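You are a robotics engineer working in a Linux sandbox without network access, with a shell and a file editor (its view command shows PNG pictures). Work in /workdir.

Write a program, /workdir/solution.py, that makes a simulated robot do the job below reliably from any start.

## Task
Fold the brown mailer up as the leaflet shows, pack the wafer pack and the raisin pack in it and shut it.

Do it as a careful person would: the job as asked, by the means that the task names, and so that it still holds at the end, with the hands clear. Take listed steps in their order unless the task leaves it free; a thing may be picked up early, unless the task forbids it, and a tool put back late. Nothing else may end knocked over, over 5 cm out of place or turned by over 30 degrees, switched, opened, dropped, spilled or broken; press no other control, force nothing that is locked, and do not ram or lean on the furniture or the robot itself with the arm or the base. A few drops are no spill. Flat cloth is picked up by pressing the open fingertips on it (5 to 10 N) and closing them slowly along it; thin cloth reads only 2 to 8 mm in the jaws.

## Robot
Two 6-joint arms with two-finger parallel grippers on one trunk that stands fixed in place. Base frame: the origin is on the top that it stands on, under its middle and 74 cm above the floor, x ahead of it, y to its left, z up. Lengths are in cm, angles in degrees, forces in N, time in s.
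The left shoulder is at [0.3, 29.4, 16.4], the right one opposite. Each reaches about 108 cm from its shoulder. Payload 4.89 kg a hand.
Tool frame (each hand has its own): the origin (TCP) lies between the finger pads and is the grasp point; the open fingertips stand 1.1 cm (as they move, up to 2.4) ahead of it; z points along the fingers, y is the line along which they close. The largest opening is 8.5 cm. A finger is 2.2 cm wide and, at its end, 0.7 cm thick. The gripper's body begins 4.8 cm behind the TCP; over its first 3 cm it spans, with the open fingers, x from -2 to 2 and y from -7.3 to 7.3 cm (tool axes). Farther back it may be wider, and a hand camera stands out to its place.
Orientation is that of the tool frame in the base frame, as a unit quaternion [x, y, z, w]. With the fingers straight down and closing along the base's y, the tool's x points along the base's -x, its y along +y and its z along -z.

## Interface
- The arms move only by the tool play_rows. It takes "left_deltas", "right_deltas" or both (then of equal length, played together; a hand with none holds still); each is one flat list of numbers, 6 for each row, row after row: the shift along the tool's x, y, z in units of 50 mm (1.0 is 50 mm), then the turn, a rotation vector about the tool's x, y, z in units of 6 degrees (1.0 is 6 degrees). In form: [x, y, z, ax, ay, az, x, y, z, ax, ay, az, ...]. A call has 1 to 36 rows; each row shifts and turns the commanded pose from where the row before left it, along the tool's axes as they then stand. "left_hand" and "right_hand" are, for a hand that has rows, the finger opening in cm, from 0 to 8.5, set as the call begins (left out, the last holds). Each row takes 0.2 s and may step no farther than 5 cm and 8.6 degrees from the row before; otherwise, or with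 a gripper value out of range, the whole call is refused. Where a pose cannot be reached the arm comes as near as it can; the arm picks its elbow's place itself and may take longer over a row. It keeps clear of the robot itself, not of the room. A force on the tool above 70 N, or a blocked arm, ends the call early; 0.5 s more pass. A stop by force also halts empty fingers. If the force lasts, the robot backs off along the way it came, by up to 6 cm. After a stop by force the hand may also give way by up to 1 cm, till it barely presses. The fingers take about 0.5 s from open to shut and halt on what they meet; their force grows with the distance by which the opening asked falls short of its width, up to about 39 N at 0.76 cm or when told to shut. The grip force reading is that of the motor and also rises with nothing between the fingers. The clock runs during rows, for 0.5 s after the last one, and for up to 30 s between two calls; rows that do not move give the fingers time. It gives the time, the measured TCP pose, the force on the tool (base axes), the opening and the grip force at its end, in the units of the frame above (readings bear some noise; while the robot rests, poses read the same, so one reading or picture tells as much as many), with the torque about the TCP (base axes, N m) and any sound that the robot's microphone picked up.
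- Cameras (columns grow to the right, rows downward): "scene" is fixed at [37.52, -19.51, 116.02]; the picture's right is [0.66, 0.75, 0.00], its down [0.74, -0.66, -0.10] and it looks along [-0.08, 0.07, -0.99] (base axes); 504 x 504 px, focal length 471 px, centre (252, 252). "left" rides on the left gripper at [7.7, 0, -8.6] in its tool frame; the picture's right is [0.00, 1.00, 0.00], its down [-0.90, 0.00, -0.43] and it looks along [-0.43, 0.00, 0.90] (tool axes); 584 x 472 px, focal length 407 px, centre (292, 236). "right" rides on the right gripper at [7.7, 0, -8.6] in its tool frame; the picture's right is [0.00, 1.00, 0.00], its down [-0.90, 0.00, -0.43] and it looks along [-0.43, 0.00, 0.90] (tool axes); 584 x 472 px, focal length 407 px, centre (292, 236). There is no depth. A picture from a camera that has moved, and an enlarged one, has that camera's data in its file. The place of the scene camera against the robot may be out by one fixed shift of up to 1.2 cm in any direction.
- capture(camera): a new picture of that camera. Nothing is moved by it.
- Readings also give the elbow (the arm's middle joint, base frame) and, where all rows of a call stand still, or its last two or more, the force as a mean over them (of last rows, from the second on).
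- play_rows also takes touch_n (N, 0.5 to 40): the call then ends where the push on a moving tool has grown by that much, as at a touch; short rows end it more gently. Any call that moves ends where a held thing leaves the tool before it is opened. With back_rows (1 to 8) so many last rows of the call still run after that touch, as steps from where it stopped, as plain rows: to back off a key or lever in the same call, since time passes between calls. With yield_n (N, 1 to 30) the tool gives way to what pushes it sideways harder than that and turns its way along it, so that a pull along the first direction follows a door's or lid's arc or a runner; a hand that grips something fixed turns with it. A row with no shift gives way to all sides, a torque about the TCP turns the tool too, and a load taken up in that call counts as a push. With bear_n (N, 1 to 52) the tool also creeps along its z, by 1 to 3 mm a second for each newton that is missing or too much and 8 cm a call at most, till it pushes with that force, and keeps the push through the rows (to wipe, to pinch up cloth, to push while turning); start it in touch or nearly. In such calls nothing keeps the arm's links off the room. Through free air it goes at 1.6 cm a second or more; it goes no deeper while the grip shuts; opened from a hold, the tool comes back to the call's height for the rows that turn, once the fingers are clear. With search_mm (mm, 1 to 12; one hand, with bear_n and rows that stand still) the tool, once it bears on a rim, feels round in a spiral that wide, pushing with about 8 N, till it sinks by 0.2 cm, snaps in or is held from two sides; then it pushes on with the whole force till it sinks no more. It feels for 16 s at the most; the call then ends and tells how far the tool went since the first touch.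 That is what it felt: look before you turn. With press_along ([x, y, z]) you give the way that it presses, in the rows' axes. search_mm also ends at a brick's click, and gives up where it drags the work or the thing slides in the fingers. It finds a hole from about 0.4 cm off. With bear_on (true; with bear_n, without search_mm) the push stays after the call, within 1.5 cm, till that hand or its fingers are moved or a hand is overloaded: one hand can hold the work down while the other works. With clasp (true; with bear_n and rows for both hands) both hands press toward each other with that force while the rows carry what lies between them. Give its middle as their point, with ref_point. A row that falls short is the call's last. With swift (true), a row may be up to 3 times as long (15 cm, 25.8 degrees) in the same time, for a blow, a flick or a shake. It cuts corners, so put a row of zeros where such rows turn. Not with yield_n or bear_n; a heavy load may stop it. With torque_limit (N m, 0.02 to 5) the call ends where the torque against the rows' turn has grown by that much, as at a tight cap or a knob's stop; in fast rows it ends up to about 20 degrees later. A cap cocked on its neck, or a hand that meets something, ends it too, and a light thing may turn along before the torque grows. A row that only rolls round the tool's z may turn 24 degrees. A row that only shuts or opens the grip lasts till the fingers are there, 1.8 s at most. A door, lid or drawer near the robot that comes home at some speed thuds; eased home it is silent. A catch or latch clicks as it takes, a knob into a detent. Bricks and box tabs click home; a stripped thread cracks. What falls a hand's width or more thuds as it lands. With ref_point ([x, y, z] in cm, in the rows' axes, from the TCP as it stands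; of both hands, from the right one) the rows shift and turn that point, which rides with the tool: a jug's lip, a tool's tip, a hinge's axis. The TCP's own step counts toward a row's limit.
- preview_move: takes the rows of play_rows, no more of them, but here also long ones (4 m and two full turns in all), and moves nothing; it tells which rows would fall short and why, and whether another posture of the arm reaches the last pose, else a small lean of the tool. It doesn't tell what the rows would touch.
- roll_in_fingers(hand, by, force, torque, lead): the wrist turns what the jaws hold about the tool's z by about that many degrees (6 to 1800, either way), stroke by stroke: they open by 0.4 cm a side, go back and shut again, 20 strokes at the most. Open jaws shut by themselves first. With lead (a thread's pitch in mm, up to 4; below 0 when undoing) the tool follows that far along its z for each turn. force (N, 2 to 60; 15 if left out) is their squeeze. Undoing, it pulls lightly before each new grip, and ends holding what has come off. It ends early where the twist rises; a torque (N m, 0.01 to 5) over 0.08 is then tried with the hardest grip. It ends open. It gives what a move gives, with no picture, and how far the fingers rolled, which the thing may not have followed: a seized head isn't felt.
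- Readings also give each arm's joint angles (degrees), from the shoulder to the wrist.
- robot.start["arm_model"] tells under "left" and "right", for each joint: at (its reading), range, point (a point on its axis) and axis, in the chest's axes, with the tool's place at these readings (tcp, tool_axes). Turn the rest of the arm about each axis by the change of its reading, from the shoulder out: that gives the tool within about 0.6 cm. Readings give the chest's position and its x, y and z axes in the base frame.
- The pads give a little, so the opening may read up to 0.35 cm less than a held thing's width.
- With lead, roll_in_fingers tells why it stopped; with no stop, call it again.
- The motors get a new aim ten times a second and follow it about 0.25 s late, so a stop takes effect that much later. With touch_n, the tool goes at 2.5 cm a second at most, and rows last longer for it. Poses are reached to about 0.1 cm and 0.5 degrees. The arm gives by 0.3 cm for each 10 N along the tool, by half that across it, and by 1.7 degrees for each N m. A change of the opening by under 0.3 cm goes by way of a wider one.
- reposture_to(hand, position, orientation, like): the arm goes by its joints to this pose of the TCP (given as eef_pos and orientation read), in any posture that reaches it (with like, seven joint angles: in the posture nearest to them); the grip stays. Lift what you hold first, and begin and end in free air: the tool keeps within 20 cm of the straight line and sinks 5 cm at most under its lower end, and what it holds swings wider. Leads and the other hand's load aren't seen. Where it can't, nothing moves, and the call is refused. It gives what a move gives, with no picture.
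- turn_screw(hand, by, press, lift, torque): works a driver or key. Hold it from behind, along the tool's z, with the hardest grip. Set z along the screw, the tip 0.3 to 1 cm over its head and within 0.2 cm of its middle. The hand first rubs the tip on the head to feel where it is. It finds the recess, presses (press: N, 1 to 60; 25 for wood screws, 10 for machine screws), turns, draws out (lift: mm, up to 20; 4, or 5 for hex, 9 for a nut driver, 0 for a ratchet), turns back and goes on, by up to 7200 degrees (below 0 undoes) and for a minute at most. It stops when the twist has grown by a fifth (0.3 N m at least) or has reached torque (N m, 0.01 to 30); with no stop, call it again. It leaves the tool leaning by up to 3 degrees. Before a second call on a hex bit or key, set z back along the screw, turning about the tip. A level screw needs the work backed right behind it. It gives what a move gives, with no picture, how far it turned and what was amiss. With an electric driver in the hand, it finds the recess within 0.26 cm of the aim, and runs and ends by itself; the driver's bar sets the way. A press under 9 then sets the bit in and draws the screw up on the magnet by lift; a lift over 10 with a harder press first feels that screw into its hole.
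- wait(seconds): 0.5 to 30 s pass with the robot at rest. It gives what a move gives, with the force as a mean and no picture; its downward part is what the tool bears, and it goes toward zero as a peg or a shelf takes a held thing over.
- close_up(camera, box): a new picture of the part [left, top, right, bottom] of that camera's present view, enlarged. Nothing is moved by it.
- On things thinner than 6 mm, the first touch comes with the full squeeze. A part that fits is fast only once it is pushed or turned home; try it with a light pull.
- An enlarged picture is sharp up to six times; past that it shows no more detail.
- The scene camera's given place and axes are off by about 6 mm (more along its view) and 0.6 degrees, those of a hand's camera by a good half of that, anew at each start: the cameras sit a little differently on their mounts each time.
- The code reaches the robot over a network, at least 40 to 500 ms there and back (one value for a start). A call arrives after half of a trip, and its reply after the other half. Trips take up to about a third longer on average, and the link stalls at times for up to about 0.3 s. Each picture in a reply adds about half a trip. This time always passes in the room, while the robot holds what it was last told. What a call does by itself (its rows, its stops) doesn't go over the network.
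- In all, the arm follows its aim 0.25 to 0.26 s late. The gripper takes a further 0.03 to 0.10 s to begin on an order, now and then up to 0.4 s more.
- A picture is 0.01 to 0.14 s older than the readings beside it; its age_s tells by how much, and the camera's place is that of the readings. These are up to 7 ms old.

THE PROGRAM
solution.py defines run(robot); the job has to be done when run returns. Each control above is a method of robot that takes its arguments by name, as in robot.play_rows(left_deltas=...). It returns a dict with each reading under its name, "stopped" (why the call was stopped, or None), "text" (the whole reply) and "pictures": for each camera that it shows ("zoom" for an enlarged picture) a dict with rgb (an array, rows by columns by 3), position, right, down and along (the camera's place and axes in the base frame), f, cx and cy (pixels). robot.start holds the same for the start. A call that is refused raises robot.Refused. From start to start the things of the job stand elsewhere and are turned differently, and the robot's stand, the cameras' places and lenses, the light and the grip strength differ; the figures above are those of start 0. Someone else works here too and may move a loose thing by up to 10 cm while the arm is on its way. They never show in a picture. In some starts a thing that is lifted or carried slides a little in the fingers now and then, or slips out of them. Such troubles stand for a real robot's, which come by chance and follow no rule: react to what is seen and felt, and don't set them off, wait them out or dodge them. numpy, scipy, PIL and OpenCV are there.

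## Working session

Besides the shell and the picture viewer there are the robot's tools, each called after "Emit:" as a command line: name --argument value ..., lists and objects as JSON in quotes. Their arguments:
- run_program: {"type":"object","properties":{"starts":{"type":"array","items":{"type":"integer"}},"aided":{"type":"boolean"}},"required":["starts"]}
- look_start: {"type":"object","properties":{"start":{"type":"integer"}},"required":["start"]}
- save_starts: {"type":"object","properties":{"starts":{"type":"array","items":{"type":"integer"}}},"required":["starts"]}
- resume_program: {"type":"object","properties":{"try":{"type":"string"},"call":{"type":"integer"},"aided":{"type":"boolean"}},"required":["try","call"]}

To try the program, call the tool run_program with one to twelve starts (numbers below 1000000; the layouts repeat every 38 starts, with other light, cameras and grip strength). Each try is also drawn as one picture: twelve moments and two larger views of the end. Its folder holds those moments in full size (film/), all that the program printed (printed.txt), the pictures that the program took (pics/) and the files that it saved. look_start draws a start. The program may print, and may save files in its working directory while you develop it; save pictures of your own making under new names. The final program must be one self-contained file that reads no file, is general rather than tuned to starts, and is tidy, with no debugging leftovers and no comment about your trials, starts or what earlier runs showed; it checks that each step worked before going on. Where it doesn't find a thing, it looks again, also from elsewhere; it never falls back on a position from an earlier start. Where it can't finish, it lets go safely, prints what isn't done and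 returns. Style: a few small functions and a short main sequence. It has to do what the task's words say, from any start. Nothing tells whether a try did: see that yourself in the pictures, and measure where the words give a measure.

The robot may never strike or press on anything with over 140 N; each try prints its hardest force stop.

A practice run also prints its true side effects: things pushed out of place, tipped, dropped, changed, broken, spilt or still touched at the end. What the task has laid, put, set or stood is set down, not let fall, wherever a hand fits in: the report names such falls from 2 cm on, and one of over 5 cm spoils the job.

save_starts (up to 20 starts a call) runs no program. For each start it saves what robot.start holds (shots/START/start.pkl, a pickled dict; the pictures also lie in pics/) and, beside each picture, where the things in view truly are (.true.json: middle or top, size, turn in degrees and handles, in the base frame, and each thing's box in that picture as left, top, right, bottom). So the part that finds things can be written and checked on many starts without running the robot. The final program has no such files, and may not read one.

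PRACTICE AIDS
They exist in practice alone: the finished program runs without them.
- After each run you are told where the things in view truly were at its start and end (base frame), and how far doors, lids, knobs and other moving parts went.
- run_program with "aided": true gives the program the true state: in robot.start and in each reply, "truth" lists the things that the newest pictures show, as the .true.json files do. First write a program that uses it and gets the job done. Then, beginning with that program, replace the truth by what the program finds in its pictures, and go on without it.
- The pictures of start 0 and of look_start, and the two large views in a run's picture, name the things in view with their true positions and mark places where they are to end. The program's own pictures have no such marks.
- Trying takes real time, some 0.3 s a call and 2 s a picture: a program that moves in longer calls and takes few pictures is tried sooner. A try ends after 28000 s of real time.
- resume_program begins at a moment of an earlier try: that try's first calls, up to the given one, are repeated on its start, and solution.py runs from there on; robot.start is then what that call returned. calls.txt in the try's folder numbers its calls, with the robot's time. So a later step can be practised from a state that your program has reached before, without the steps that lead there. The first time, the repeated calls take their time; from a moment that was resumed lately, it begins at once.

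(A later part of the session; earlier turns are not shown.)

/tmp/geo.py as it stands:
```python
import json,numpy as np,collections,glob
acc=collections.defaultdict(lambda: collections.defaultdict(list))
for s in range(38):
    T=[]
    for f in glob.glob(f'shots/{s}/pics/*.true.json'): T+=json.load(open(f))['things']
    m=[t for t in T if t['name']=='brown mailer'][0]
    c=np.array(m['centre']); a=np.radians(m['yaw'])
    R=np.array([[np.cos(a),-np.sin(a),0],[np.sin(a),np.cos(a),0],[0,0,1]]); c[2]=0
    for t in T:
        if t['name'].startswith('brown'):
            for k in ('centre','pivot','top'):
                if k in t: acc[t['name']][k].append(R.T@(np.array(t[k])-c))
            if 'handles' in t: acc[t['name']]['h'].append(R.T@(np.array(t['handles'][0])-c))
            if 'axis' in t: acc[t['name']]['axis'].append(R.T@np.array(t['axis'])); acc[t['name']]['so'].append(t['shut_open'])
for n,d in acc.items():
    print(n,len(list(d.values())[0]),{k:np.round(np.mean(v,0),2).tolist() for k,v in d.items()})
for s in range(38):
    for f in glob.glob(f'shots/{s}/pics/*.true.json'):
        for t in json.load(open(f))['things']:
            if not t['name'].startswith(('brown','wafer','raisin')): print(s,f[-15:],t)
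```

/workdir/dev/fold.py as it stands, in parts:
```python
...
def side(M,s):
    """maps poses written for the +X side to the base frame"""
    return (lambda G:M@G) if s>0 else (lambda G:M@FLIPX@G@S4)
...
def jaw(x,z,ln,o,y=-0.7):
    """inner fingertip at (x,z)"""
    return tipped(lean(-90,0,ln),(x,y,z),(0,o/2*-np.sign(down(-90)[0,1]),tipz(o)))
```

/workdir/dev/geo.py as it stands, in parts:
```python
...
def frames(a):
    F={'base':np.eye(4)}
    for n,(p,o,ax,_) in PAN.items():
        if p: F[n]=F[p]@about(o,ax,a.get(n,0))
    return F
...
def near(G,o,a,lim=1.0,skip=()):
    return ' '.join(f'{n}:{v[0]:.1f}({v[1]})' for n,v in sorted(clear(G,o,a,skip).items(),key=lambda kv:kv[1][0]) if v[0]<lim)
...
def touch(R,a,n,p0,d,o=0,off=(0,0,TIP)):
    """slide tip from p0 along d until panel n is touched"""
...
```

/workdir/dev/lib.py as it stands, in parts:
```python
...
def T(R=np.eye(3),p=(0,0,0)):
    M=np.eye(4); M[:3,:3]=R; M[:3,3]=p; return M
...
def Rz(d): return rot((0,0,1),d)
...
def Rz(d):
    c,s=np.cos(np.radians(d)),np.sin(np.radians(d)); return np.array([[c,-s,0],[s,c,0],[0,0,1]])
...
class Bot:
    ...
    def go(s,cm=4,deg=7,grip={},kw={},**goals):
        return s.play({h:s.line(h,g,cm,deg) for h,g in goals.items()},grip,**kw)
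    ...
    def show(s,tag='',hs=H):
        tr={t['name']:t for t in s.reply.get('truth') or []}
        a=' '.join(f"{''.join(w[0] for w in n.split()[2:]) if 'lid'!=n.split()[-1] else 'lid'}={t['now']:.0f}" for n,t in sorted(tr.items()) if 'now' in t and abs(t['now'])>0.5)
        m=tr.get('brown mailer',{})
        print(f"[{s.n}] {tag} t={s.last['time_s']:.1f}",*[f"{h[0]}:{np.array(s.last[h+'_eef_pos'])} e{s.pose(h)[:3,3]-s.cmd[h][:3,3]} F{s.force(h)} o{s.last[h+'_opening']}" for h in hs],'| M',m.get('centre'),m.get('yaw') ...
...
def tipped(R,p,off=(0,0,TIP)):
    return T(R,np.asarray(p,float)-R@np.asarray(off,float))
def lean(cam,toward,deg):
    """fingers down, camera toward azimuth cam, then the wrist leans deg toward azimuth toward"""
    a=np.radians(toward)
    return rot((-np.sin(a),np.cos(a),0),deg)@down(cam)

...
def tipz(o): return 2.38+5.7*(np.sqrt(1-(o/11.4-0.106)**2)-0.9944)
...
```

```bash
cd /workdir; tail -14 runs/038_start1/calls.txt | head -6; cat > /tmp/w/t.py <<'E'
import sys; sys.path.insert(0,'/workdir/dev')
from geo import *
o=5
ims=[]
for h1,h2,ln,r in ((0,78,12,2.4),(10,82,15,3),(25,85,20,3.4),(45,85,28,3.5),(65,85,33,3.5),(80,85,35,3.5),(88,90,35,3.2),(88,110,28,3.6),(88,130,15,4.4)):
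    a={'fw':85,'bw':85,'rfe':90,'rbe':90,'row':h1,'rwt':5,'riw':h2-5}
    R=lean(-90,0,ln); F=frames(a)['riw']; nrm=F[:3,:3]@(0,0,1); c=(F@(16.31+r,-0.7,0.18,1))[:3]
    sy=-np.sign(R[0,1]); off=(0,sy*o/2,tipz(o))
    p,g=touch(R,a,'riw',c-nrm*1.2,nrm,o,off); G=tipped(R,p,off); loc=np.linalg.inv(F)@(*g[2],1)
    print(h1,h2,ln,p[[0,2]],'outer',(G@(0,-sy*o/2,tipz(o),1))[[0,2]],g[1],'r',np.round(loc[0]-16.31,1),near(G,o,a,1.5,('riw',)))
E
python /tmp/w/t.py
```

```text
66 119.0 s play_rows
67 119.8 s play_rows
68 120.8 s play_rows
69 124.0 s play_rows
70 125.0 s play_rows
71 126.4 s play_rows
0 78 12 [18.29  2.29] outer [23.18  1.25] back+ r 3.2 table:1.1(pad-)
10 82 15 [17.32  4.51] outer [22.15  3.22] back+ r 4.0 
25 85 20 [15.17  6.65] outer [19.87  4.94] back+ r 4.7 
45 85 28 [12.28  8.11] outer [16.69  5.77] pad+ r 4.2 
65 85 33 [9.28 8.45] outer [13.48  5.73] pad+ r 3.5 rwt:1.3(pad-) row:1.3(pad-)
80 85 35 [7.15 8.16] outer [11.24  5.29] pad+ r 3.5 row:0.8(pad-) rwt:1.1(pad-)
88 90 35 [6.32 7.45] outer [10.42  4.58] pad+ r 3.2 row:0.8(pad-) rfe:1.2(pad-) rbe:1.3(pad-)
88 110 28 [6.05 6.2 ] outer [10.46  3.85] pad+ r 3.5 row:0.8(pad-) rfe:1.3(pad-) rbe:1.4(pad-)
88 130 15 [5.96 4.58] outer [10.79  3.28] pad+ r 4.5 row:1.2(pad-)
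```

```bash
cd /workdir; ls; ls dev; cat dev/lib.py
```

```text
dev
pics
runs
shots
solution.py
start0
__pycache__
body.py
fold.py
geo.py
lay.py
lib.py
sheet.py
top.py
import numpy as np, json, time
from scipy.spatial.transform import Rotation as Rot
np.set_printoptions(precision=2, suppress=True, linewidth=160)
H=('left','right')
def T(R=np.eye(3),p=(0,0,0)):
    M=np.eye(4); M[:3,:3]=R; M[:3,3]=p; return M
def unit(v):
    v=np.asarray(v,float); return v/np.linalg.norm(v)
def rot(axis,deg): return Rot.from_rotvec(unit(axis)*np.radians(deg)).as_matrix()
def Rz(d): return rot((0,0,1),d)
def aim(z,x):
    z=unit(z); x=np.asarray(x,float); x=unit(x-z*(x@z)); return np.column_stack([x,np.cross(z,x),z])
def down(camdir):
    a=np.radians(camdir); return aim((0,0,-1),(np.cos(a),np.sin(a),0))
def interp(A,B,t):
    w=Rot.from_matrix(A[:3,:3].T@B[:3,:3]).as_rotvec()
    return T(A[:3,:3]@Rot.from_rotvec(w*t).as_matrix(),A[:3,3]+(B[:3,3]-A[:3,3])*t)
def nsteps(A,B,cm,deg):
    w=np.degrees(Rot.from_matrix(A[:3,:3].T@B[:3,:3]).magnitude())
    return max(1,int(np.ceil(max(np.linalg.norm(B[:3,3]-A[:3,3])/cm,w/deg))))
def row(A,B):
    return list(A[:3,:3].T@(B[:3,3]-A[:3,3])/5)+list(np.degrees(Rot.from_matrix(A[:3,:3].T@B[:3,:3]).as_rotvec())/6)
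S4=np.diag([1.,-1,1,1])
R0=np.array([[-1.,0,0],[0,0,-1],[0,-1,0]])
LIM=np.array([[-170,170],[-95,112],[2,164],[-66,273],[-170,170],[-175,175]])
def Rx(d):
    c,s=np.cos(np.radians(d)),np.sin(np.radians(d)); return np.array([[1,0,0],[0,c,-s],[0,s,c]])
def Ry(d):
    c,s=np.cos(np.radians(d)),np.sin(np.radians(d)); return np.array([[c,0,s],[0,1,0],[-s,0,c]])
def Rz(d):
    c,s=np.cos(np.radians(d)),np.sin(np.radians(d)); return np.array([[c,-s,0],[s,c,0],[0,0,1]])
def chain(h,q):
    A=T(Rz(-q[0]),(6,42,16.4)); B=A@T(Ry(q[1]),(0,-13.8,0)); C=B@T(Ry(q[2]),(0,13.1,42.5))
    D=C@T(Ry(-q[3]),(0,0,39.2)); E=D@T(Rx(q[4]),(10,-12.7,0)); F=E@T(Ry(q[5])@R0,(0,-24.2,0))
    return [X if h=='left' else S4@X@S4 for X in (A,B,C,D,E,F)]
def fk(h,q): return chain(h,q)[-1]
def ik(h,P,flip=False):
    if h=='right': P=S4@P@S4
    W=P[:3,3]-24.2*P[:3,2]-(6,42,16.4); r2=W[0]**2+W[1]**2-13.4**2
    if r2<=0: return None
    r=np.sqrt(r2); q1=(np.degrees(np.arctan2(-13.4,r)-np.arctan2(W[1],W[0]))+180)%360-180
    R=Rz(q1)@P[:3,:3]; z=R[:,2]; sg=-1 if flip else 1
    q5=sg*np.degrees(np.arccos(np.clip(-z[1],-1,1))); phi=np.degrees(np.arctan2(-sg*z[0],-sg*z[2]))
    Y=Rx(-q5)@Ry(-phi)@R@R0.T; q6=np.degrees(np.arctan2(Y[0,2],Y[0,0]))
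    u,v=r-10*np.cos(np.radians(phi)),W[2]+10*np.sin(np.radians(phi))
    c=(u*u+v*v-42.5**2-39.2**2)/(2*42.5*39.2)
    if abs(c)>1: return None
    e=np.arccos(c); q2=np.degrees(np.arctan2(u,v)-np.arctan2(39.2*np.sin(e),42.5+39.2*c))
    return np.array([q1,q2,np.degrees(e),(q2+np.degrees(e)-phi+76)%360-76,q5,q6])
def notes(r):
    return ' | '.join(l for l in r['text'].split('\n') if not l.startswith(('stops so far','time_s','left_','right_','chest','left joints allow','right joints allow')))
class Bot:
    def __init__(s,robot):
        s.r=robot; s.take(robot.start); s.n=0; s.things={}; s.take(robot.start); s.cmd={h:s.pose(h) for h in H}
    def take(s,r):
        if 'left_eef_pos' in r: s.last=r
        if hasattr(s,'things'):
            for t in r.get('truth') or []: s.things[t['name']]=t
        s.reply=r
        return r
    def pose(s,h): return T(Rot.from_quat(s.last[h+'_orientation']).as_matrix(),s.last[h+'_eef_pos'])
    def force(s,h): return np.array(s.last[h+'_contact_force'])
    def play(s,paths,grip={},**kw):
        n=max(len(p) for p in paths.values())
        cur={h:s.pose(h) for h in paths}
        for i in range(0,n,36):
            a=dict(kw)
            for h,p in paths.items():
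                c=s.cmd[h]; rows=[]
                for k in range(i,min(n,i+36)):
                    B=p[min(k,len(p)-1)]; rows+=row(c,B); c=B
                a[h+'_deltas']=[float(x) for x in rows]; s.cmd[h]=c
                if h in grip and i==0: a[h+'_hand']=float(grip[h])
            r=s.take(s.r.play_rows(**a)); s.n+=1
            x=notes(r)
            if x and 'as much as was asked' not in x: print('   !',x)
            if 'out of reach' in x or 'blocked' in x or 'passed its limit' in x: s.show('FAIL'); raise SystemExit
            if r['stopped'] or 'bear_n' in kw or 'yield_n' in kw or 'out of reach' in x:
                for h in paths: s.cmd[h]=s.pose(h)
            if r['stopped'] or 'out of reach' in x: break
        return r
    def line(s,h,goals,cm=4,deg=7,start=None):
        c=s.cmd[h] if start is None else start; out=[]
        if isinstance(goals,np.ndarray): goals=[goals]
        for G in goals:
            n=nsteps(c,G,cm,deg); out+=[interp(c,G,(k+1)/n) for k in range(n)]; c=G
        return out
    def go(s,cm=4,deg=7,grip={},kw={},**goals):
        return s.play({h:s.line(h,g,cm,deg) for h,g in goals.items()},grip,**kw)
    def q(s,h): return np.delete(s.last[h+'_joint angles'],2)
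    def jline(s,h,goals):
        q=ik(h,s.cmd[h]); out=[]
        if isinstance(goals,np.ndarray): goals=[goals]
        for G in goals:
            g=ik(h,G); assert g is not None and (g>LIM[:,0]).all() and (g<LIM[:,1]).all(),(h,g)
            n=1
            while True:
                seg=[fk(h,q+(g-q)*k/n) for k in range(n+1)]
                if all(nsteps(a,b,4.2,7.5)==1 for a,b in zip(seg,seg[1:])): break
                n+=1
            out+=seg[1:]; q=g
        return out
    def jgo(s,grip={},**goals):
        return s.play({h:s.jline(h,g) for h,g in goals.items()},grip)
    def mailer(s):
        t=s.things['brown mailer']; return T(Rz(t['yaw']),t['centre'][:2]+[0])
    def wait(s,t): return s.take(s.r.wait(seconds=t))
    def hold(s,h,n=10):
        return s.play({h:[s.cmd[h]]*5},bear_n=n,bear_on=True,press_along=fl(s.cmd[h][:3,:3].T@(0,0,-1)))
    def shift(s,h,d,**k):
        P=s.cmd[h].copy(); P[:3,3]+=d; return s.go(**{h:P},**k)
    def show(s,tag='',hs=H):
        tr={t['name']:t for t in s.reply.get('truth') or []}
        a=' '.join(f"{''.join(w[0] for w in n.split()[2:]) if 'lid'!=n.split()[-1] else 'lid'}={t['now']:.0f}" for n,t in sorted(tr.items()) if 'now' in t and abs(t['now'])>0.5)
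        m=tr.get('brown mailer',{})
        print(f"[{s.n}] {tag} t={s.last['time_s']:.1f}",*[f"{h[0]}:{np.array(s.last[h+'_eef_pos'])} e{s.pose(h)[:3,3]-s.cmd[h][:3,3]} F{s.force(h)} o{s.last[h+'_opening']}" for h in hs],'| M',m.get('centre'),m.get('yaw'),m.get('tilt'),a)
TIP=2.38
def tipped(R,p,off=(0,0,TIP)):
    return T(R,np.asarray(p,float)-R@np.asarray(off,float))
def lean(cam,toward,deg):
    """fingers down, camera toward azimuth cam, then the wrist leans deg toward azimuth toward"""
    a=np.radians(toward)
    return rot((-np.sin(a),np.cos(a),0),deg)@down(cam)

def preview(b,**goals):
    a={}
    for h,G in goals.items(): a[h+'_deltas']=[float(x) for x in row(b.pose(h),G)]
    return b.r.preview_move(**a)
def fl(v): return [float(x) for x in v]
def tipz(o): return 2.38+5.7*(np.sqrt(1-(o/11.4-0.106)**2)-0.9944)
def project(c,P):
    d=np.asarray(P,float)-c['position']; z=d@np.asarray(c['along'])
    return np.stack([c['cx']+c['f']*(d@np.asarray(c['right']))/z,c['cy']+c['f']*(d@np.asarray(c['down']))/z],-1)
def loadpic(f):
    from PIL import Image
    c=json.load(open(f[:-4]+'.json')); c['rgb']=np.array(Image.open(f).convert('RGB')); return c
def rectify(c,O,U,V,u0,u1,v0,v1,s,grid=0):
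    import cv2
    u,v=np.meshgrid(np.arange(u0,u1,1/s),np.arange(v1,v0,-1/s))
    px=(project(c,np.asarray(O)+u[...,None]*np.asarray(U)+v[...,None]*np.asarray(V))-0.5).astype(np.float32)
    im=cv2.remap(c['rgb'],px[...,0],px[...,1],cv2.INTER_CUBIC)
    if grid:
        o=im.copy()
        for a in np.arange(np.ceil(u0/grid)*grid,u1,grid):
            x=int(round((a-u0)*s)); cv2.line(o,(x,0),(x,im.shape[0]),(0,255,255),1); cv2.putText(im,f'{a:g}',(x+1,12),0,0.4,(255,0,0),1)
        for a in np.arange(np.ceil(v0/grid)*grid,v1,grid):
            y=int(round((v1-a)*s)); cv2.line(o,(0,y),(im.shape[1],y),(0,255,255),1); cv2.putText(im,f'{a:g}',(1,y-1),0,0.4,(255,0,0),1)
        im=(im*0.75+o*0.25).astype(np.uint8)
    return im
def sync(b,*hs):
    for h in hs or H: b.cmd[h]=b.pose(h)
up=lambda z:T(p=(0,0,z))
def settle(b,h,G,cm=0.25):
    """reach G as measured"""
    b.go(**{h:G},cm=cm); sync(b,h); e=G[:3,3]-b.pose(h)[:3,3]
    if np.abs(e).max()>0.04: b.go(**{h:G},cm=cm)
def press(b,h,n):
    b.shift(h,(0,0,-0.7),cm=0.12); b.hold(h,n)
def tipin(b,h,M,off): return (np.linalg.inv(M)@b.pose(h)@(*off,1))[:3]
```

```bash
cd /workdir; cat dev/fold.py; echo ------; cat dev/geo.py; echo -----; cat dev/body.py; echo ----; cat solution.py
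```

```text
import sys; sys.path.insert(0,'/workdir/dev')
from lib import *
HZ=0.2
FLIPX=np.diag([-1.,1,1,1])
OTHER={'left':'right','right':'left'}
def side(M,s):
    """maps poses written for the +X side to the base frame"""
    return (lambda G:M@G) if s>0 else (lambda G:M@FLIPX@G@S4)
def finger(cam,toward,deg,p,off=(0,0,TIP)): return tipped(lean(cam,toward,deg),p,off)
def grip(b,h,o,n=2): return b.play({h:[b.cmd[h]]*n},grip={h:o})
def lift(b,h,z=10):
    sync(b,h); b.shift(h,(0,0,z)); sync(b,h)
def hold_down(b,h,G,o=0,n=40,high=12):
    b.jgo(grip={h:o},**{h:up(high)@G}); b.go(**{h:up(0.5)@G}); press(b,h,n)
def edge_lift(b,h,W,length,top,P=0.7,hold=None):
    """W(G): poses in a frame whose origin is on the hinge (table level), flap along +X"""
    off=(-1.1,0,TIP); R=down(0); F=lambda x,z:W(tipped(R,(x,0,z),off))
    b.jgo(grip={h:0},**{h:F(length+1.0,10)}); b.go(**{h:F(length+1.0,1.0)}); sync(b,h); settle(b,h,F(length+1.0,0.1),0.15)
    r=b.go(**{h:F(length-1.0,0.1)},cm=0.15,kw=dict(touch_n=4))
    c=(np.linalg.inv(F(0,0))@b.pose(h))[:3,3]; e=c[0]; print('edge at',round(e,2),'z',round(-c[2],2),r['stopped'])
    arc=lambda a:(lambda r,t:F(r*np.cos(np.radians(a))-t*np.sin(np.radians(a)),HZ+r*np.sin(np.radians(a))+t*np.cos(np.radians(a))))(e-np.interp(a,(0,70,110,150),(P,P,0.4,0.25)),-0.12)
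    b.go(**{h:arc(0)},cm=0.2)
    b.play({h:[arc(a) for a in list(np.arange(2,20,3))+list(np.arange(20,top,6))+[top]]})
    return arc
EAR={-1:[(12.9,-9.0,1.2,-90,-90,15),(12.9,-7.5,1.2,-90,-90,15),(13.4,-5.8,1.2,-90,-60,20),(12.25,-3.2,1.2,-90,-30,25),(10,-1.9,1.2,-90,0,26),(8.2,-1.8,1.2,-90,26,24),(6.9,-2.3,1.2,-90,43,22),(6,-3,1.2,-90,55,19),(5.55,-3.55,1.2,-90,60,18)]}
def ear(b,h,W,sy):
    K=[W(finger(c,a,l,(x,y,z))) for x,y,z,c,a,l in EAR[sy]]
    b.jgo(grip={h:0},**{h:up(10)@K[0]}); b.go(**{h:K[0]})
    for i,k in enumerate(K[1:]): b.go(**{h:k},cm=0.8); b.show(f'ear{i}',[h])
    b.go(**{h:[K[-2],K[-3],K[-4],K[-5]]},cm=1); b.shift(h,(0,0,9)); b.show('ear done',[h])
def jaw(x,z,ln,o,y=-0.7):
    """inner fingertip at (x,z)"""
    return tipped(lean(-90,0,ln),(x,y,z),(0,o/2*-np.sign(down(-90)[0,1]),tipz(o)))
------
import sys; sys.path.insert(0,'/workdir/dev')
from lib import *
import cv2
HZ=0.2
def about(p,axis,deg):
    R=rot(axis,deg); p=np.array(p,float); return T(R,p-R@p)
def mir(P,sx=1,sy=1): return [(sx*x,sy*y) for x,y in P]
def R_(x0,x1,y0,y1): return [(x0,y0),(x1,y0),(x1,y1),(x0,y1)]
EAR=[(9,5.95),(13.75,5.95),(14.1,6.3),(14.1,10.05),(11.7,11.5),(9,11.75)]
WING=[(8.22,12.15),(9.5,12.55),(10.9,13.4),(12.3,14.8),(13.65,16.7),(13.65,20.2),(8.45,22.2),(8.22,22.2)]
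PAN={'base':(None,None,None,R_(-9.33,9.33,-5.65,5.65)),
 'fw':('base',(0,-5.65,HZ),(-1,0,0),R_(-9,9,-11.87,-5.65)),
 'bw':('base',(0,5.65,HZ),(1,0,0),R_(-9,9,5.65,11.93)),
 'lid':('bw',(0,11.93,HZ),(1,0,0),R_(-8.3,8.3,11.93,22.89)),
 'tf':('lid',(0,22.89,HZ),(1,0,0),[(-7.95,22.89),(7.95,22.89),(7.95,27),(6.4,28.55),(-6.4,28.55),(-7.95,27)])}
for s,n in ((1,'r'),(-1,'l')):
    ax=(0,-s,0)
    PAN[n+'fe']=('fw',(9*s,0,HZ),ax,mir(EAR,s,-1)); PAN[n+'be']=('bw',(9*s,0,HZ),ax,mir(EAR,s))
    PAN[n+'lw']=('lid',(8.22*s,0,HZ),ax,mir(WING,s))
    PAN[n+'ow']=('base',(9.33*s,0,HZ),ax,mir(R_(9.33,15.63,-5.78,5.78),s))
    PAN[n+'wt']=(n+'ow',(15.63*s,0,HZ),ax,mir(R_(15.63,16.31,-5.5,5.5),s))
    PAN[n+'iw']=(n+'wt',(16.31*s,0,HZ),ax,mir(R_(16.31,22.4,-5.25,5.25),s))
def frames(a):
    F={'base':np.eye(4)}
    for n,(p,o,ax,_) in PAN.items():
        if p: F[n]=F[p]@about(o,ax,a.get(n,0))
    return F
def sample(P,d=0.25):
    P=np.array(P,np.float32); g=np.stack(np.meshgrid(np.arange(P[:,0].min(),P[:,0].max(),d),np.arange(P[:,1].min(),P[:,1].max(),d)),-1).reshape(-1,2)
    g=g[[cv2.pointPolygonTest(P,(float(x),float(y)),False)>0 for x,y in g]]
    e=np.concatenate([np.linspace(a,b,int(np.linalg.norm(a-b)/0.1)+2) for a,b in zip(P,np.roll(P,-1,0))])
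    g=np.vstack([g,e]); return np.c_[g,np.full(len(g),0.18),np.ones(len(g))]
PTS={n:sample(v[3]) for n,v in PAN.items()}
def boxes(o):
    t=tipz(o); h=o/2; W=6.3+o/8.5; B={}
    for s,n in ((1,'+'),(-1,'-')):
        Y=lambda a,b:sorted((s*a,s*b))
        B['pad'+n]=((-1.1,1.1),Y(h,h+0.7),(t-3.7,t))
        B['back'+n]=((-1.1,1.1),Y(h+0.7,h+1.35),(t-4.2,t-0.7))
        B['knuckle'+n]=((-2,2),Y(h+0.5,h+2.9),(t-6.5,t-4.0))
        B['link'+n]=((-2,2),Y(min(h+0.5,2),max(h+2.9,4.5)),(-4.8,t-5.3))
    B['palm']=((-2,2),(-W,W),(-8.5,-4.6)); B['body']=((-3.5,3.5),(-3.75,3.75),(-16,-8.5))
    B['block']=((-5.7,0),(-2,2),(-11.5,-7.7)); B['cam']=((6.4,9.8),(-1.7,1.7),(-11.3,-7.9)); B['arm']=((0,8),(-0.8,0.8),(-12,-10))
    B['wrist']=((-4.5,4.5),(-4.5,4.5),(-29,-16))
    return B
def clear(G,o,a,skip=()):
    """smallest gap of every panel to the gripper at pose G (mailer frame)"""
    F=frames(a); I=np.linalg.inv(G); B=boxes(o); names=list(B); A=np.array([B[k] for k in names]); c=A.mean(2); hh=(A[:,:,1]-A[:,:,0])/2; out={}
    for n in PAN:
        if n in skip: continue
        P=(PTS[n]@(I@F[n]).T)[:,:3]; d=np.abs(P[None]-c[:,None])-hh[:,None]
        sd=np.linalg.norm(np.maximum(d,0),axis=2)+np.minimum(d.max(2),0); k,i=np.unravel_index(sd.argmin(),sd.shape)
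        out[n]=(sd[k,i]-0.15,names[k],(F[n]@PTS[n][i])[:3])
    lo=min(((G@(x,y,z,1))[2],k) for k,b in B.items() for x in b[0] for y in b[1] for z in b[2]); out['table']=(lo[0],lo[1],np.zeros(3))
    return out
def near(G,o,a,lim=1.0,skip=()):
    return ' '.join(f'{n}:{v[0]:.1f}({v[1]})' for n,v in sorted(clear(G,o,a,skip).items(),key=lambda kv:kv[1][0]) if v[0]<lim)
def draw(a,tools,views=((-60,25),(-90,0.1),(0,0.1),(-90,89.9)),c=(4,0,8),S=9,N=380):
    F=frames(a); polys=[]
    for n,v in PAN.items(): polys.append(((np.c_[v[3],np.full(len(v[3]),0.18),np.ones(len(v[3]))]@F[n].T)[:,:3],(110,160,200)))
    for G,o in tools:
        for k,b in boxes(o).items():
            for ax in range(3):
                for sd in (0,1):
                    u,w=[i for i in range(3) if i!=ax]; P=np.zeros((4,4)); P[:,3]=1; P[:,ax]=b[ax][sd]
                    P[:,u]=[b[u][0],b[u][1],b[u][1],b[u][0]]; P[:,w]=[b[w][0],b[w][0],b[w][1],b[w][1]]; polys.append(((P@G.T)[:,:3],(150,150,150)))
    ims=[]
    for az,el in views:
        d=Rz(az)@Ry(-el)@(1,0,0); r=unit(np.cross((0,0,1),d)); u=np.cross(d,r); im=np.full((N,N,3),255,np.uint8)
        for P,col in sorted(polys,key=lambda p:p[0].mean(0)@d):
            q=np.round(np.c_[N/2+S*(P-c)@r,N/2-S*(P-c)@u]).astype(np.int32); o=im.copy(); cv2.fillPoly(o,[q],col); im=(0.6*o+0.4*im).astype(np.uint8); cv2.polylines(im,[q],True,(0,0,0))
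        ims.append(im)
    return np.hstack(ims)
STN=((T(Rz(90),(22,-7,0)),'left'),(T(Rz(-90),(22,7,0)),'right'))
def reach(G,st=STN):
    out=[]
    for m,h in st:
        q=ik(h,m@G); W=(m@G)@(0,0,-24.2,1)
        bad=q is None or (q<LIM[:,0]+3).any() or (q>LIM[:,1]-2).any()
        out.append(f"{np.round(q).astype(int) if q is not None else None} r{np.hypot(W[0]-6,abs(W[1])-42):.0f}{' BAD' if bad else ''}")
    return ' '.join(out)
def touch(R,a,n,p0,d,o=0,off=(0,0,TIP)):
    """slide tip from p0 along d until panel n is touched"""
    p=np.array(p0,float); sk=[k for k in PAN if k!=n]
    for i in range(60):
        g=clear(tipped(R,p,off),o,a,sk)[n]
        if abs(g[0])<0.01: break
        p+=d*g[0]*0.8
    return p,g
-----
import sys; sys.path.insert(0,'/workdir/dev')
from lib import *
def capsules(h,q):
    A,B,C,D,E,F=chain(h,q); m=np.array([1,1 if h=='left' else -1,1])
    P=lambda X,*p:X[:3,:3]@(m*p)+X[:3,3]
    return {'sh':(P(A,0,0,-10),P(A,0,0,2),6),'u1':(P(B,0,10,0),P(B,0,-2,0),6),'u2':(P(B,0,0,0),P(B,0,0,40),5),
     'f1':(P(C,0,-14,0),P(C,0,-2,0),5.5),'f2':(P(C,0,0,1),P(C,0,0,39),3.8),'w1':(P(D,0,2,0),P(D,0,-12,0),4),
     'w2':(P(D,-1,-12.7,0),P(D,11,-12.7,0),4),'w3':(P(F,0,0,-26.2),P(F,0,0,-14.2),4),'g':(P(F,0,0,-14),P(F,0,0,-8),3.75),
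     'palm':(P(F,0,-4.3,-6.3),P(F,0,4.3,-6.3),2.2),'cam':(P(F,8.1,0,-9.6),P(F,8,0,-9.7),2),'tip':(P(F,0,0,-5),P(F,0,0,1),2)}
def segd(a,b):
    t=np.linspace(0,1,41)[:,None]; P=a[0]+(a[1]-a[0])*t; d=b[1]-b[0]
    s=np.clip((P-b[0])@d/(d@d),0,1)[:,None]; return np.linalg.norm(P-b[0]-s*d,axis=1).min()-a[2]-b[2]
POST={'post':(np.array([0,0,0.]),np.array([0,0,120.]),2),'foot':(np.array([0,0,0.]),np.array([0,0,10.]),5)}
def selfgaps(h,q):
    c=capsules(h,q); out={}
    for a in ('f2','w1','w2','w3','g','palm','cam'):
        for b in ('sh','u1','u2'):
            if (a,b)!=('f2','u2'): out[a+'-'+b]=segd(c[a],c[b])
    for a in ('g','cam','palm'): out[a+'-f2']=segd(c[a],c['f2'])
    for a in c:
        for b in POST: out[a+'-'+b]=segd(c[a],POST[b])
    return out
def crossgaps(ql,qr):
    l,r=capsules('left',ql),capsules('right',qr); return {a+'-'+b:segd(l[a],r[b]) for a in l for b in r}
def least(d,n=4): return ' '.join(f'{k}:{v:.1f}' for k,v in sorted(d.items(),key=lambda kv:kv[1])[:n])
----
import sys; sys.path.insert(0,'/workdir/dev')
from fold import *
def run(robot):
    b=Bot(robot); M=b.mailer(); b.show('start')
    lift(b,'right'); b.shift('left',(0,0,12)); sync(b)
    b.jgo(left=T(down(90),(35,30,25)))
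    G=lambda M,z:M@tipped(down(180),(-3,-5.8,z))
    b.jgo(right=G(M,10),grip={'right':4}); b.go(right=G(M,3)); grip(b,'right',0,3)
    b.go(right=G(T(Rz(90),(26,-6.5,0)),3),cm=1.5); grip(b,'right',4); b.shift('right',(0,0,9)); b.show('carried')
    M=b.mailer(); W=side(M,1); h='left'
    hold_down(b,'right',W(finger(-90,180,0,(-7.5,0,0.3)))); b.show('held')
    ear(b,'left',W,-1)
    edge_lift(b,'left',lambda G:W(T(p=(16.31,0,0))@G),6.0,95); b.show('inner up')
    b.shift(h,(0,1.5,0.5)); b.shift(h,(0,5,0)); b.show('free')
    o=5; b.go(left=W(jaw(23.5,7,10,o)),grip={h:o}); b.go(left=W(jaw(23.5,2,10,o))); b.show('ready',[h])
    for k in ((21,2.0,12),(18.4,5.8,20),(14.2,9.1,25),(9.3,9.9,30),(6.4,8.7,35),(5.8,6.85,35),(5.2,5.2,25),(4.9,4.0,15)):
        b.go(left=W(jaw(*k,o)),cm=0.8); b.show(str(k),[h])
    robot.capture(camera='left')
```

```bash
cd /workdir; ls runs/038_start1 runs/038_start1/*/ | head -60; cat runs/038_start1/printed.txt; tail -30 runs/038_start1/calls.txt | cut -c1-200
```

```text
runs/038_start1:
calls.txt
film
film.png
pics
printed.txt
solution.py

runs/038_start1/film/:
00_64s.png
01_70s.png
02_76s.png
03_82s.png
04_90s.png
05_96s.png
06_108s.png
07_114s.png
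08_121s.png
09_128s.png
10_135s.png
11_137s.png

runs/038_start1/pics/:
102_left.json
102_left.png
[0] start t=64.7 l:[30.1   6.59 13.07] e[0. 0. 0.] F[-0.8 -0.5  0.4] o0.0 r:[13.56  1.32  1.53] e[0. 0. 0.] F[-3.7 -6.4 39.9] o8.57 | M [20.9, 3.3, 0.2] 86.0 0 fw=78 lfe=-7 rfe=-7
[9] carried t=78.7 l:[34.96 29.93 25.1 ] e[-0.04 -0.07  0.1 ] F[-0.1  0.3 -1.2] o0.0 r:[31.77 -9.54 14.28] e[-0.03 -0.04 -0.1 ] F[ 0.1 -0.3  0. ] o3.99 | M [26.2, -6.8, 0.2] 90.0 0 fw=78 lfe=-7 rfe=-7
[13] held t=86.4 l:[34.95 29.95 25.11] e[-0.05 -0.05  0.11] F[-0.7  0.3  0.8] o0.0 r:[ 26.18 -14.3    2.64] e[0. 0. 0.] F[-8.4 -2.7 39.5] o0.0 | M [26.2, -6.8, 0.2] 90.0 0 fw=78 lfe=-7 rfe=-7
[16] ear0 t=91.8 l:[34.1   5.98  3.58] e[-0.22 -0.12  0.08] F[ 1.  -0.6  0.5] o0.0 | M [26.2, -6.8, 0.2] 90.0 0 fw=78 lfe=-7 rfe=-1
[17] ear1 t=93.0 l:[32.54  6.77  3.55] e[-0.16 -0.24  0.11] F[ 1.  -0.5 -0.6] o0.0 | M [26.2, -6.8, 0.2] 90.0 0 fw=79 lfe=-7 rfe=22
[18] ear2 t=94.4 l:[29.71  6.14  3.42] e[-0.19 -0.18  0.06] F[0.3 0.6 0.2] o0.0 | M [26.2, -6.8, 0.2] 90.0 0 fw=81 lfe=-7 rfe=58
[19] ear3 t=95.8 l:[27.89  4.2   3.41] e[-0.21 -0.04  0.07] F[0.8 1.  0. ] o0.0 | M [26.2, -6.8, 0.2] 90.0 0 fw=80 lfe=-7 rfe=89
[20] ear4 t=97.0 l:[27.47  2.24  3.48] e[-0.11 -0.03  0.11] F[ 0.3  0.9 -1. ] o0.0 | M [26.2, -6.8, 0.2] 90.0 0 fw=78 lfe=-7 rfe=114
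[21] ear5 t=98.0 l:[27.85  0.69  3.6 ] e[-0.04 -0.06  0.19] F[0.4 0.2 0.3] o0.0 | M [26.2, -6.8, 0.2] 90.0 0 fw=75 lfe=-7 rfe=136
[22] ear6 t=99.0 l:[28.43 -0.49  3.45] e[-0.14 -0.13 -0.  ] F[-0.5  0.3 -0.5] o0.0 | M [26.2, -6.8, 0.2] 90.0 0 fw=73 lfe=-7 rfe=151
[23] ear7 t=99.8 l:[28.96 -0.93  3.58] e[-0.15 -0.05  0.12] F[-0.3 -0.3  0.4] o0.0 | M [26.2, -6.8, 0.2] 90.0 0 fw=72 lfe=-7 rfe=159
[25] ear done t=103.2 l:[27.88  4.2  12.57] e[-0.22 -0.04  0.23] F[ 0.5 -0.1 -0.2] o0.0 | M [26.2, -6.7, 0.2] 90.0 0 fw=71 lfe=-7 rfe=82
edge at 6.17 z 0.02 stopped in row 8 (left hand): the force on the tool changed by as much as was asked; the commanded pose now lies on the row's line, as far along as the tool got
[32] inner up t=119.0 l:[26.21 10.2   8.58] e[ 0.01 -0.04  0.35] F[-5.8  0.6 10.7] o0.0 r:[ 26.27 -14.37   2.64] e[ 0.09 -0.07  0.  ] F[-3.  -8.6 39.5] o0.0 | M [26.2, -6.9, 0.2] 90.0 0 fw=71 lfe=-7 rfe=82 riw=94 rwt=1
[34] free t=120.8 l:[26.18 16.74  8.77] e[-0.02  0.    0.04] F[0.1 0.2 0.6] o0.0 r:[ 26.27 -14.37   2.64] e[ 0.09 -0.07  0.  ] F[-2.4 -8.  39. ] o0.0 | M [26.3, -6.8, 0.2] 90.0 0 fw=71 lfe=-7 rfe=82 riw=45 rwt=1
[36] ready t=125.0 l:[26.89 19.48  3.59] e[-0.01 -0.04 -0.03] F[-0.9  0.4  0.8] o5.06 | M [26.3, -6.8, 0.2] 90.0 0 fw=71 lfe=-7 rfe=82 riw=45 rwt=1
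[37] (21, 2.0, 12) t=126.4 l:[26.83 17.03  3.51] e[-0.07 -0.05 -0.01] F[0.9 1.  0.3] o5.06 | M [26.3, -6.8, 0.2] 90.0 0 fw=71 lfe=-7 rfe=82 riw=50 rwt=2
[38] (18.4, 5.8, 20) t=128.2 l:[26.86 14.67  6.87] e[-0.04  0.01 -0.04] F[-0.1  0.8  0.3] o5.06 | M [26.3, -6.8, 0.2] 90.0 0 fw=71 lfe=-7 rfe=82 riw=65 row=9 rwt=5
[39] (14.2, 9.1, 25) t=130.2 l:[26.82 10.55 10.03] e[-0.08  0.    0.09] F[0.3 0.4 0.6] o5.06 | M [26.3, -6.8, 0.2] 90.0 0 fw=71 lfe=-7 rfe=82 riw=45
[40] (9.3, 9.9, 30) t=132.2 l:[26.82  5.62 10.41] e[-0.08 -0.09 -0.05] F[ 0.3  0.6 -0.5] o5.06 | M [26.3, -6.8, 0.2] 90.0 0 fw=71 lfe=-7 rfe=82 riw=45
[41] (6.4, 8.7, 35) t=133.7 l:[26.95  2.89  8.99] e[0.05 0.04 0.01] F[-0.2  0.   0.1] o5.06 | M [26.3, -6.8, 0.2] 90.0 0 fw=71 lfe=-7 rfe=82 riw=45
[42] (5.8, 6.85, 35) t=134.9 l:[26.97  2.21  7.18] e[ 0.07 -0.04  0.05] F[ 0.5 -0.4 -0.3] o5.06 | M [26.3, -6.8, 0.2] 90.0 0 fw=71 lfe=-7 rfe=82 riw=45
[43] (5.2, 5.2, 25) t=135.9 l:[26.88  1.52  6.07] e[-0.02 -0.03  0.03] F[ 0.6  0.2 -0.7] o5.06 | M [26.3, -6.8, 0.2] 90.0 0 fw=71 lfe=-7 rfe=83 riw=45
[44] (4.9, 4.0, 15) t=137.0 l:[26.88  1.1   5.31] e[-0.02  0.04 -0.06] F[-0.7  1.  -0.3] o5.06 | M [26.3, -6.8, 0.2] 90.0 0 fw=71 lfe=-7 rfe=82 riw=45
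50 91.8 s play_rows
51 93.0 s play_rows
52 94.4 s play_rows
53 95.8 s play_rows
54 97.0 s play_rows
55 98.0 s play_rows
56 99.0 s play_rows
57 99.8 s play_rows
58 102.0 s play_rows
59 103.2 s play_rows
60 106.4 s play_rows
61 107.8 s play_rows
62 110.0 s play_rows
63 110.8 s play_rows
64 113.0 s play_rows
65 114.4 s play_rows
66 119.0 s play_rows
67 119.8 s play_rows
68 120.8 s play_rows
69 124.0 s play_rows
70 125.0 s play_rows
71 126.4 s play_rows
72 128.2 s play_rows
73 130.2 s play_rows
74 132.2 s play_rows
75 133.7 s play_rows
76 134.9 s play_rows
77 135.9 s play_rows
78 137.0 s play_rows
79 137.1 s capture
```

View /workdir/start0/pics/000_scene.png

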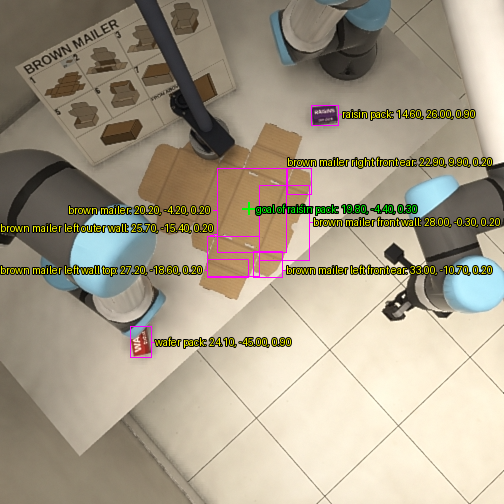

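```bash
cd /workdir; cat > solution.py <<'EOF'
import sys; sys.path.insert(0,'/workdir/dev')
from fold import *
def run(robot):
    b=Bot(robot); M=T(Rz(90),(26.3,-6.8,0)); W=side(M,1); h='left'; o=5; b.show('start')
    for k in ((18.3,2.3,12),(17.3,4.5,15),(15.2,6.65,20),(12.3,8.1,28),(9.3,8.45,33),(7.15,8.15,35),(5.9,7.45,35),(5.4,6.2,28),(4.9,4.4,15)):
        b.go(left=W(jaw(*k,o)),cm=0.8); b.show(str(k),[h])
    robot.capture(camera='left')
EOF
```

```text
(no output)
```

Emit:
resume_program --try "runs/038_start1" --call 70 --aided true

```text
start 1: the program ran to its end; ended at 137 s after 10 calls; force stops 0; side effects: mailer is still touched; mailer right front ear is still touched; picture: runs/039_start1/film.png
truly, at the start (base frame, cm): brown mailer middle [21.0, 3.2, 0.2], turned 86.0 degrees; wafer pack middle [19.1, -32.2, 0.9], turned 162.0 degrees; brown mailer inside top [20.6, 3.2, 0.3], turned 86.0 degrees; raisin pack middle [12.1, 28.7, 0.9], turned 75.0 degrees; brown mailer left front ear middle [28.7, -9.0, 0.2], turned to -0.0 degrees (shut 90.0, open 0.0)
truly, at the end (base frame, cm): brown mailer middle [26.3, -6.8, 0.2], turned 90.0 degrees; wafer pack middle [19.1, -32.2, 0.9], turned 162.0 degrees; brown mailer inside top [25.9, -6.8, 0.3], turned 90.0 degrees; raisin pack middle [12.1, 28.7, 0.9], turned 75.0 degrees; brown mailer right front ear middle [30.5, 2.6, 3.8], turned to 82.0 degrees (shut 90.0, open 0.0); brown mailer left outer wall middle [26.3, -19.3, 0.2], turned to 0.2 degrees (shut 90.0, open 0.0); brown mailer right outer wall middle [26.2, 5.7, 0.2], turned to 0.9 degrees (shut 90.0, open 0.0); brown mailer left front ear middle [33.2, -18.2, 2.9], turned to -7.3 degrees (shut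 90.0, open 0.0); brown mailer left wall top middle [26.3, -22.8, 0.2], turned to -0.0 degrees (shut 90.0, open 0.0); brown mailer right wall top middle [26.2, 9.2, 0.3], turned to -0.0 degrees (shut 90.0, open 0.0); brown mailer left back ear middle [17.7, -18.3, 0.2], turned to 0.2 degrees (shut 90.0, open 0.0); brown mailer front wall middle [32.9, -6.8, 3.1], turned to 71.2 degrees (shut 90.0, open 0.0); brown mailer right inner wall middle [26.2, 10.9, 3.0], turned to 62.3 degrees (shut 90.0, open 0.0); brown mailer right back ear middle [17.6, 4.7, 0.2], turned to 0.1 degrees (shut 90.0, open 0.0); brown mailer back wall middle [17.5, -6.8, 0.2], turned to 0.0 degrees (shut 90.0, open 0.0); brown mailer left inner wall middle [26.4, -26.2, 0.2], turned to -0.0 degrees (shut 90.0, open 0.0)
truly, parts that move: brown mailer left front ear turns from 90 (shut) to 0 (open) degrees: -0 at the start, -7.4 to -0 on the way, -7.3 at the end; brown mailer back wall turns from 90 (shut) to 0 (open) degrees: -0 at the start, -0 to -0 on the way, 0 at the end; brown mailer left back ear turns from 90 (shut) to 0 (open) degrees: 0.2 at the start, 0.2 to 0.2 on the way, 0.2 at the end; brown mailer lid turns from 90 (shut) to 0 (open) degrees: 0.1 at the start, 0 to 0.1 on the way, 0 at the end; brown mailer front wall turns from 90 (shut) to 0 (open) degrees: 78.4 at the start, 71.2 to 90 on the way, 71.2 at the end; brown mailer left outer wall turns from 90 (shut) to 0 (open) degrees: 0 at the start, 0 to 0.3 on the way, 0.2 at the end; brown mailer right front ear turns from 90 (shut) to 0 (open) degrees: -7.4 at the start, -7.4 to 158.9 on the way, 82 at the end; brown mailer left lid wing turns from 90 (shut) to 0 (open) degrees: 0.3 at the start, 0.3 to 0.3 on the way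, 0.3 at the end
[0] start t=125.0 l:[26.89 19.47  3.6 ] e[0. 0. 0.] F[-0.7 -0.4  0.3] o5.04 r:[ 26.28 -14.35   2.63] e[0. 0. 0.] F[-3.2 -7.1 38.9] o0.0 | M [26.3, -6.8, 0.2] 90.0 0 fw=71 lfe=-7 rfe=82 riw=45 rwt=1
[1] (18.3, 2.3, 12) t=127.0 l:[26.89 14.31  3.9 ] e[-0.11 -0.07  0.08] F[-1.2  1.1  0.7] o5.04 | M [26.3, -6.8, 0.2] 90.0 0 fw=71 lfe=-7 rfe=82 riw=73 row=1 rwt=5
[2] (17.3, 4.5, 15) t=128.2 l:[26.96 13.56  5.9 ] e[-0.04  0.1   0.03] F[0.2 1.1 0.5] o5.0 | M [26.3, -6.8, 0.2] 90.0 0 fw=71 lfe=-7 rfe=82 riw=71 row=12 rwt=6
[3] (15.2, 6.65, 20) t=129.6 l:[26.95 11.51  7.79] e[-0.05  0.05  0.03] F[-0.7  0.5 -0.9] o5.0 | M [26.3, -6.8, 0.2] 90.0 0 fw=71 lfe=-7 rfe=82 riw=87 row=11 rwt=9
[4] (12.3, 8.1, 28) t=130.9 l:[26.85  8.77  8.82] e[-0.15  0.08  0.05] F[0.2 0.7 1.4] o5.06 | M [26.3, -6.8, 0.2] 90.0 0 fw=71 lfe=-7 rfe=82 riw=76 row=3 rwt=6
[5] (9.3, 8.45, 33) t=132.3 l:[26.88  5.79  8.9 ] e[-0.12  0.06  0.06] F[0.5 0.5 0.5] o5.06 | M [26.3, -6.8, 0.2] 90.0 0 fw=71 lfe=-7 rfe=82 riw=103 row=8 rwt=10
[6] (7.15, 8.15, 35) t=133.5 l:[26.98  3.66  8.53] e[-0.02  0.06  0.1 ] F[ 0.9  1.3 -0.1] o5.06 | M [26.3, -6.8, 0.2] 90.0 0 fw=71 lfe=-7 rfe=82 riw=123 row=9 rwt=10
[7] (5.9, 7.45, 35) t=134.5 l:[26.87  2.33  7.76] e[-0.13 -0.02  0.03] F[ 0.4 -0.7  0.6] o5.06 | M [26.3, -6.8, 0.2] 90.0 0 fw=71 lfe=-7 rfe=82 riw=64 row=1
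[8] (5.4, 6.2, 28) t=135.5 l:[26.84  1.93  6.86] e[-0.16  0.14 -0.01] F[-0.6  0.7  0.7] o5.06 | M [26.3, -6.8, 0.2] 90.0 0 fw=71 lfe=-7 rfe=82 riw=62 row=1
[9] (4.9, 4.4, 15) t=136.5 l:[26.89  1.14  5.78] e[-0.11  0.08  0.01] F[ 0.  -0.4  0.8] o5.06 | M [26.3, -6.8, 0.2] 90.0 0 fw=71 lfe=-7 rfe=82 riw=62 row=1
```

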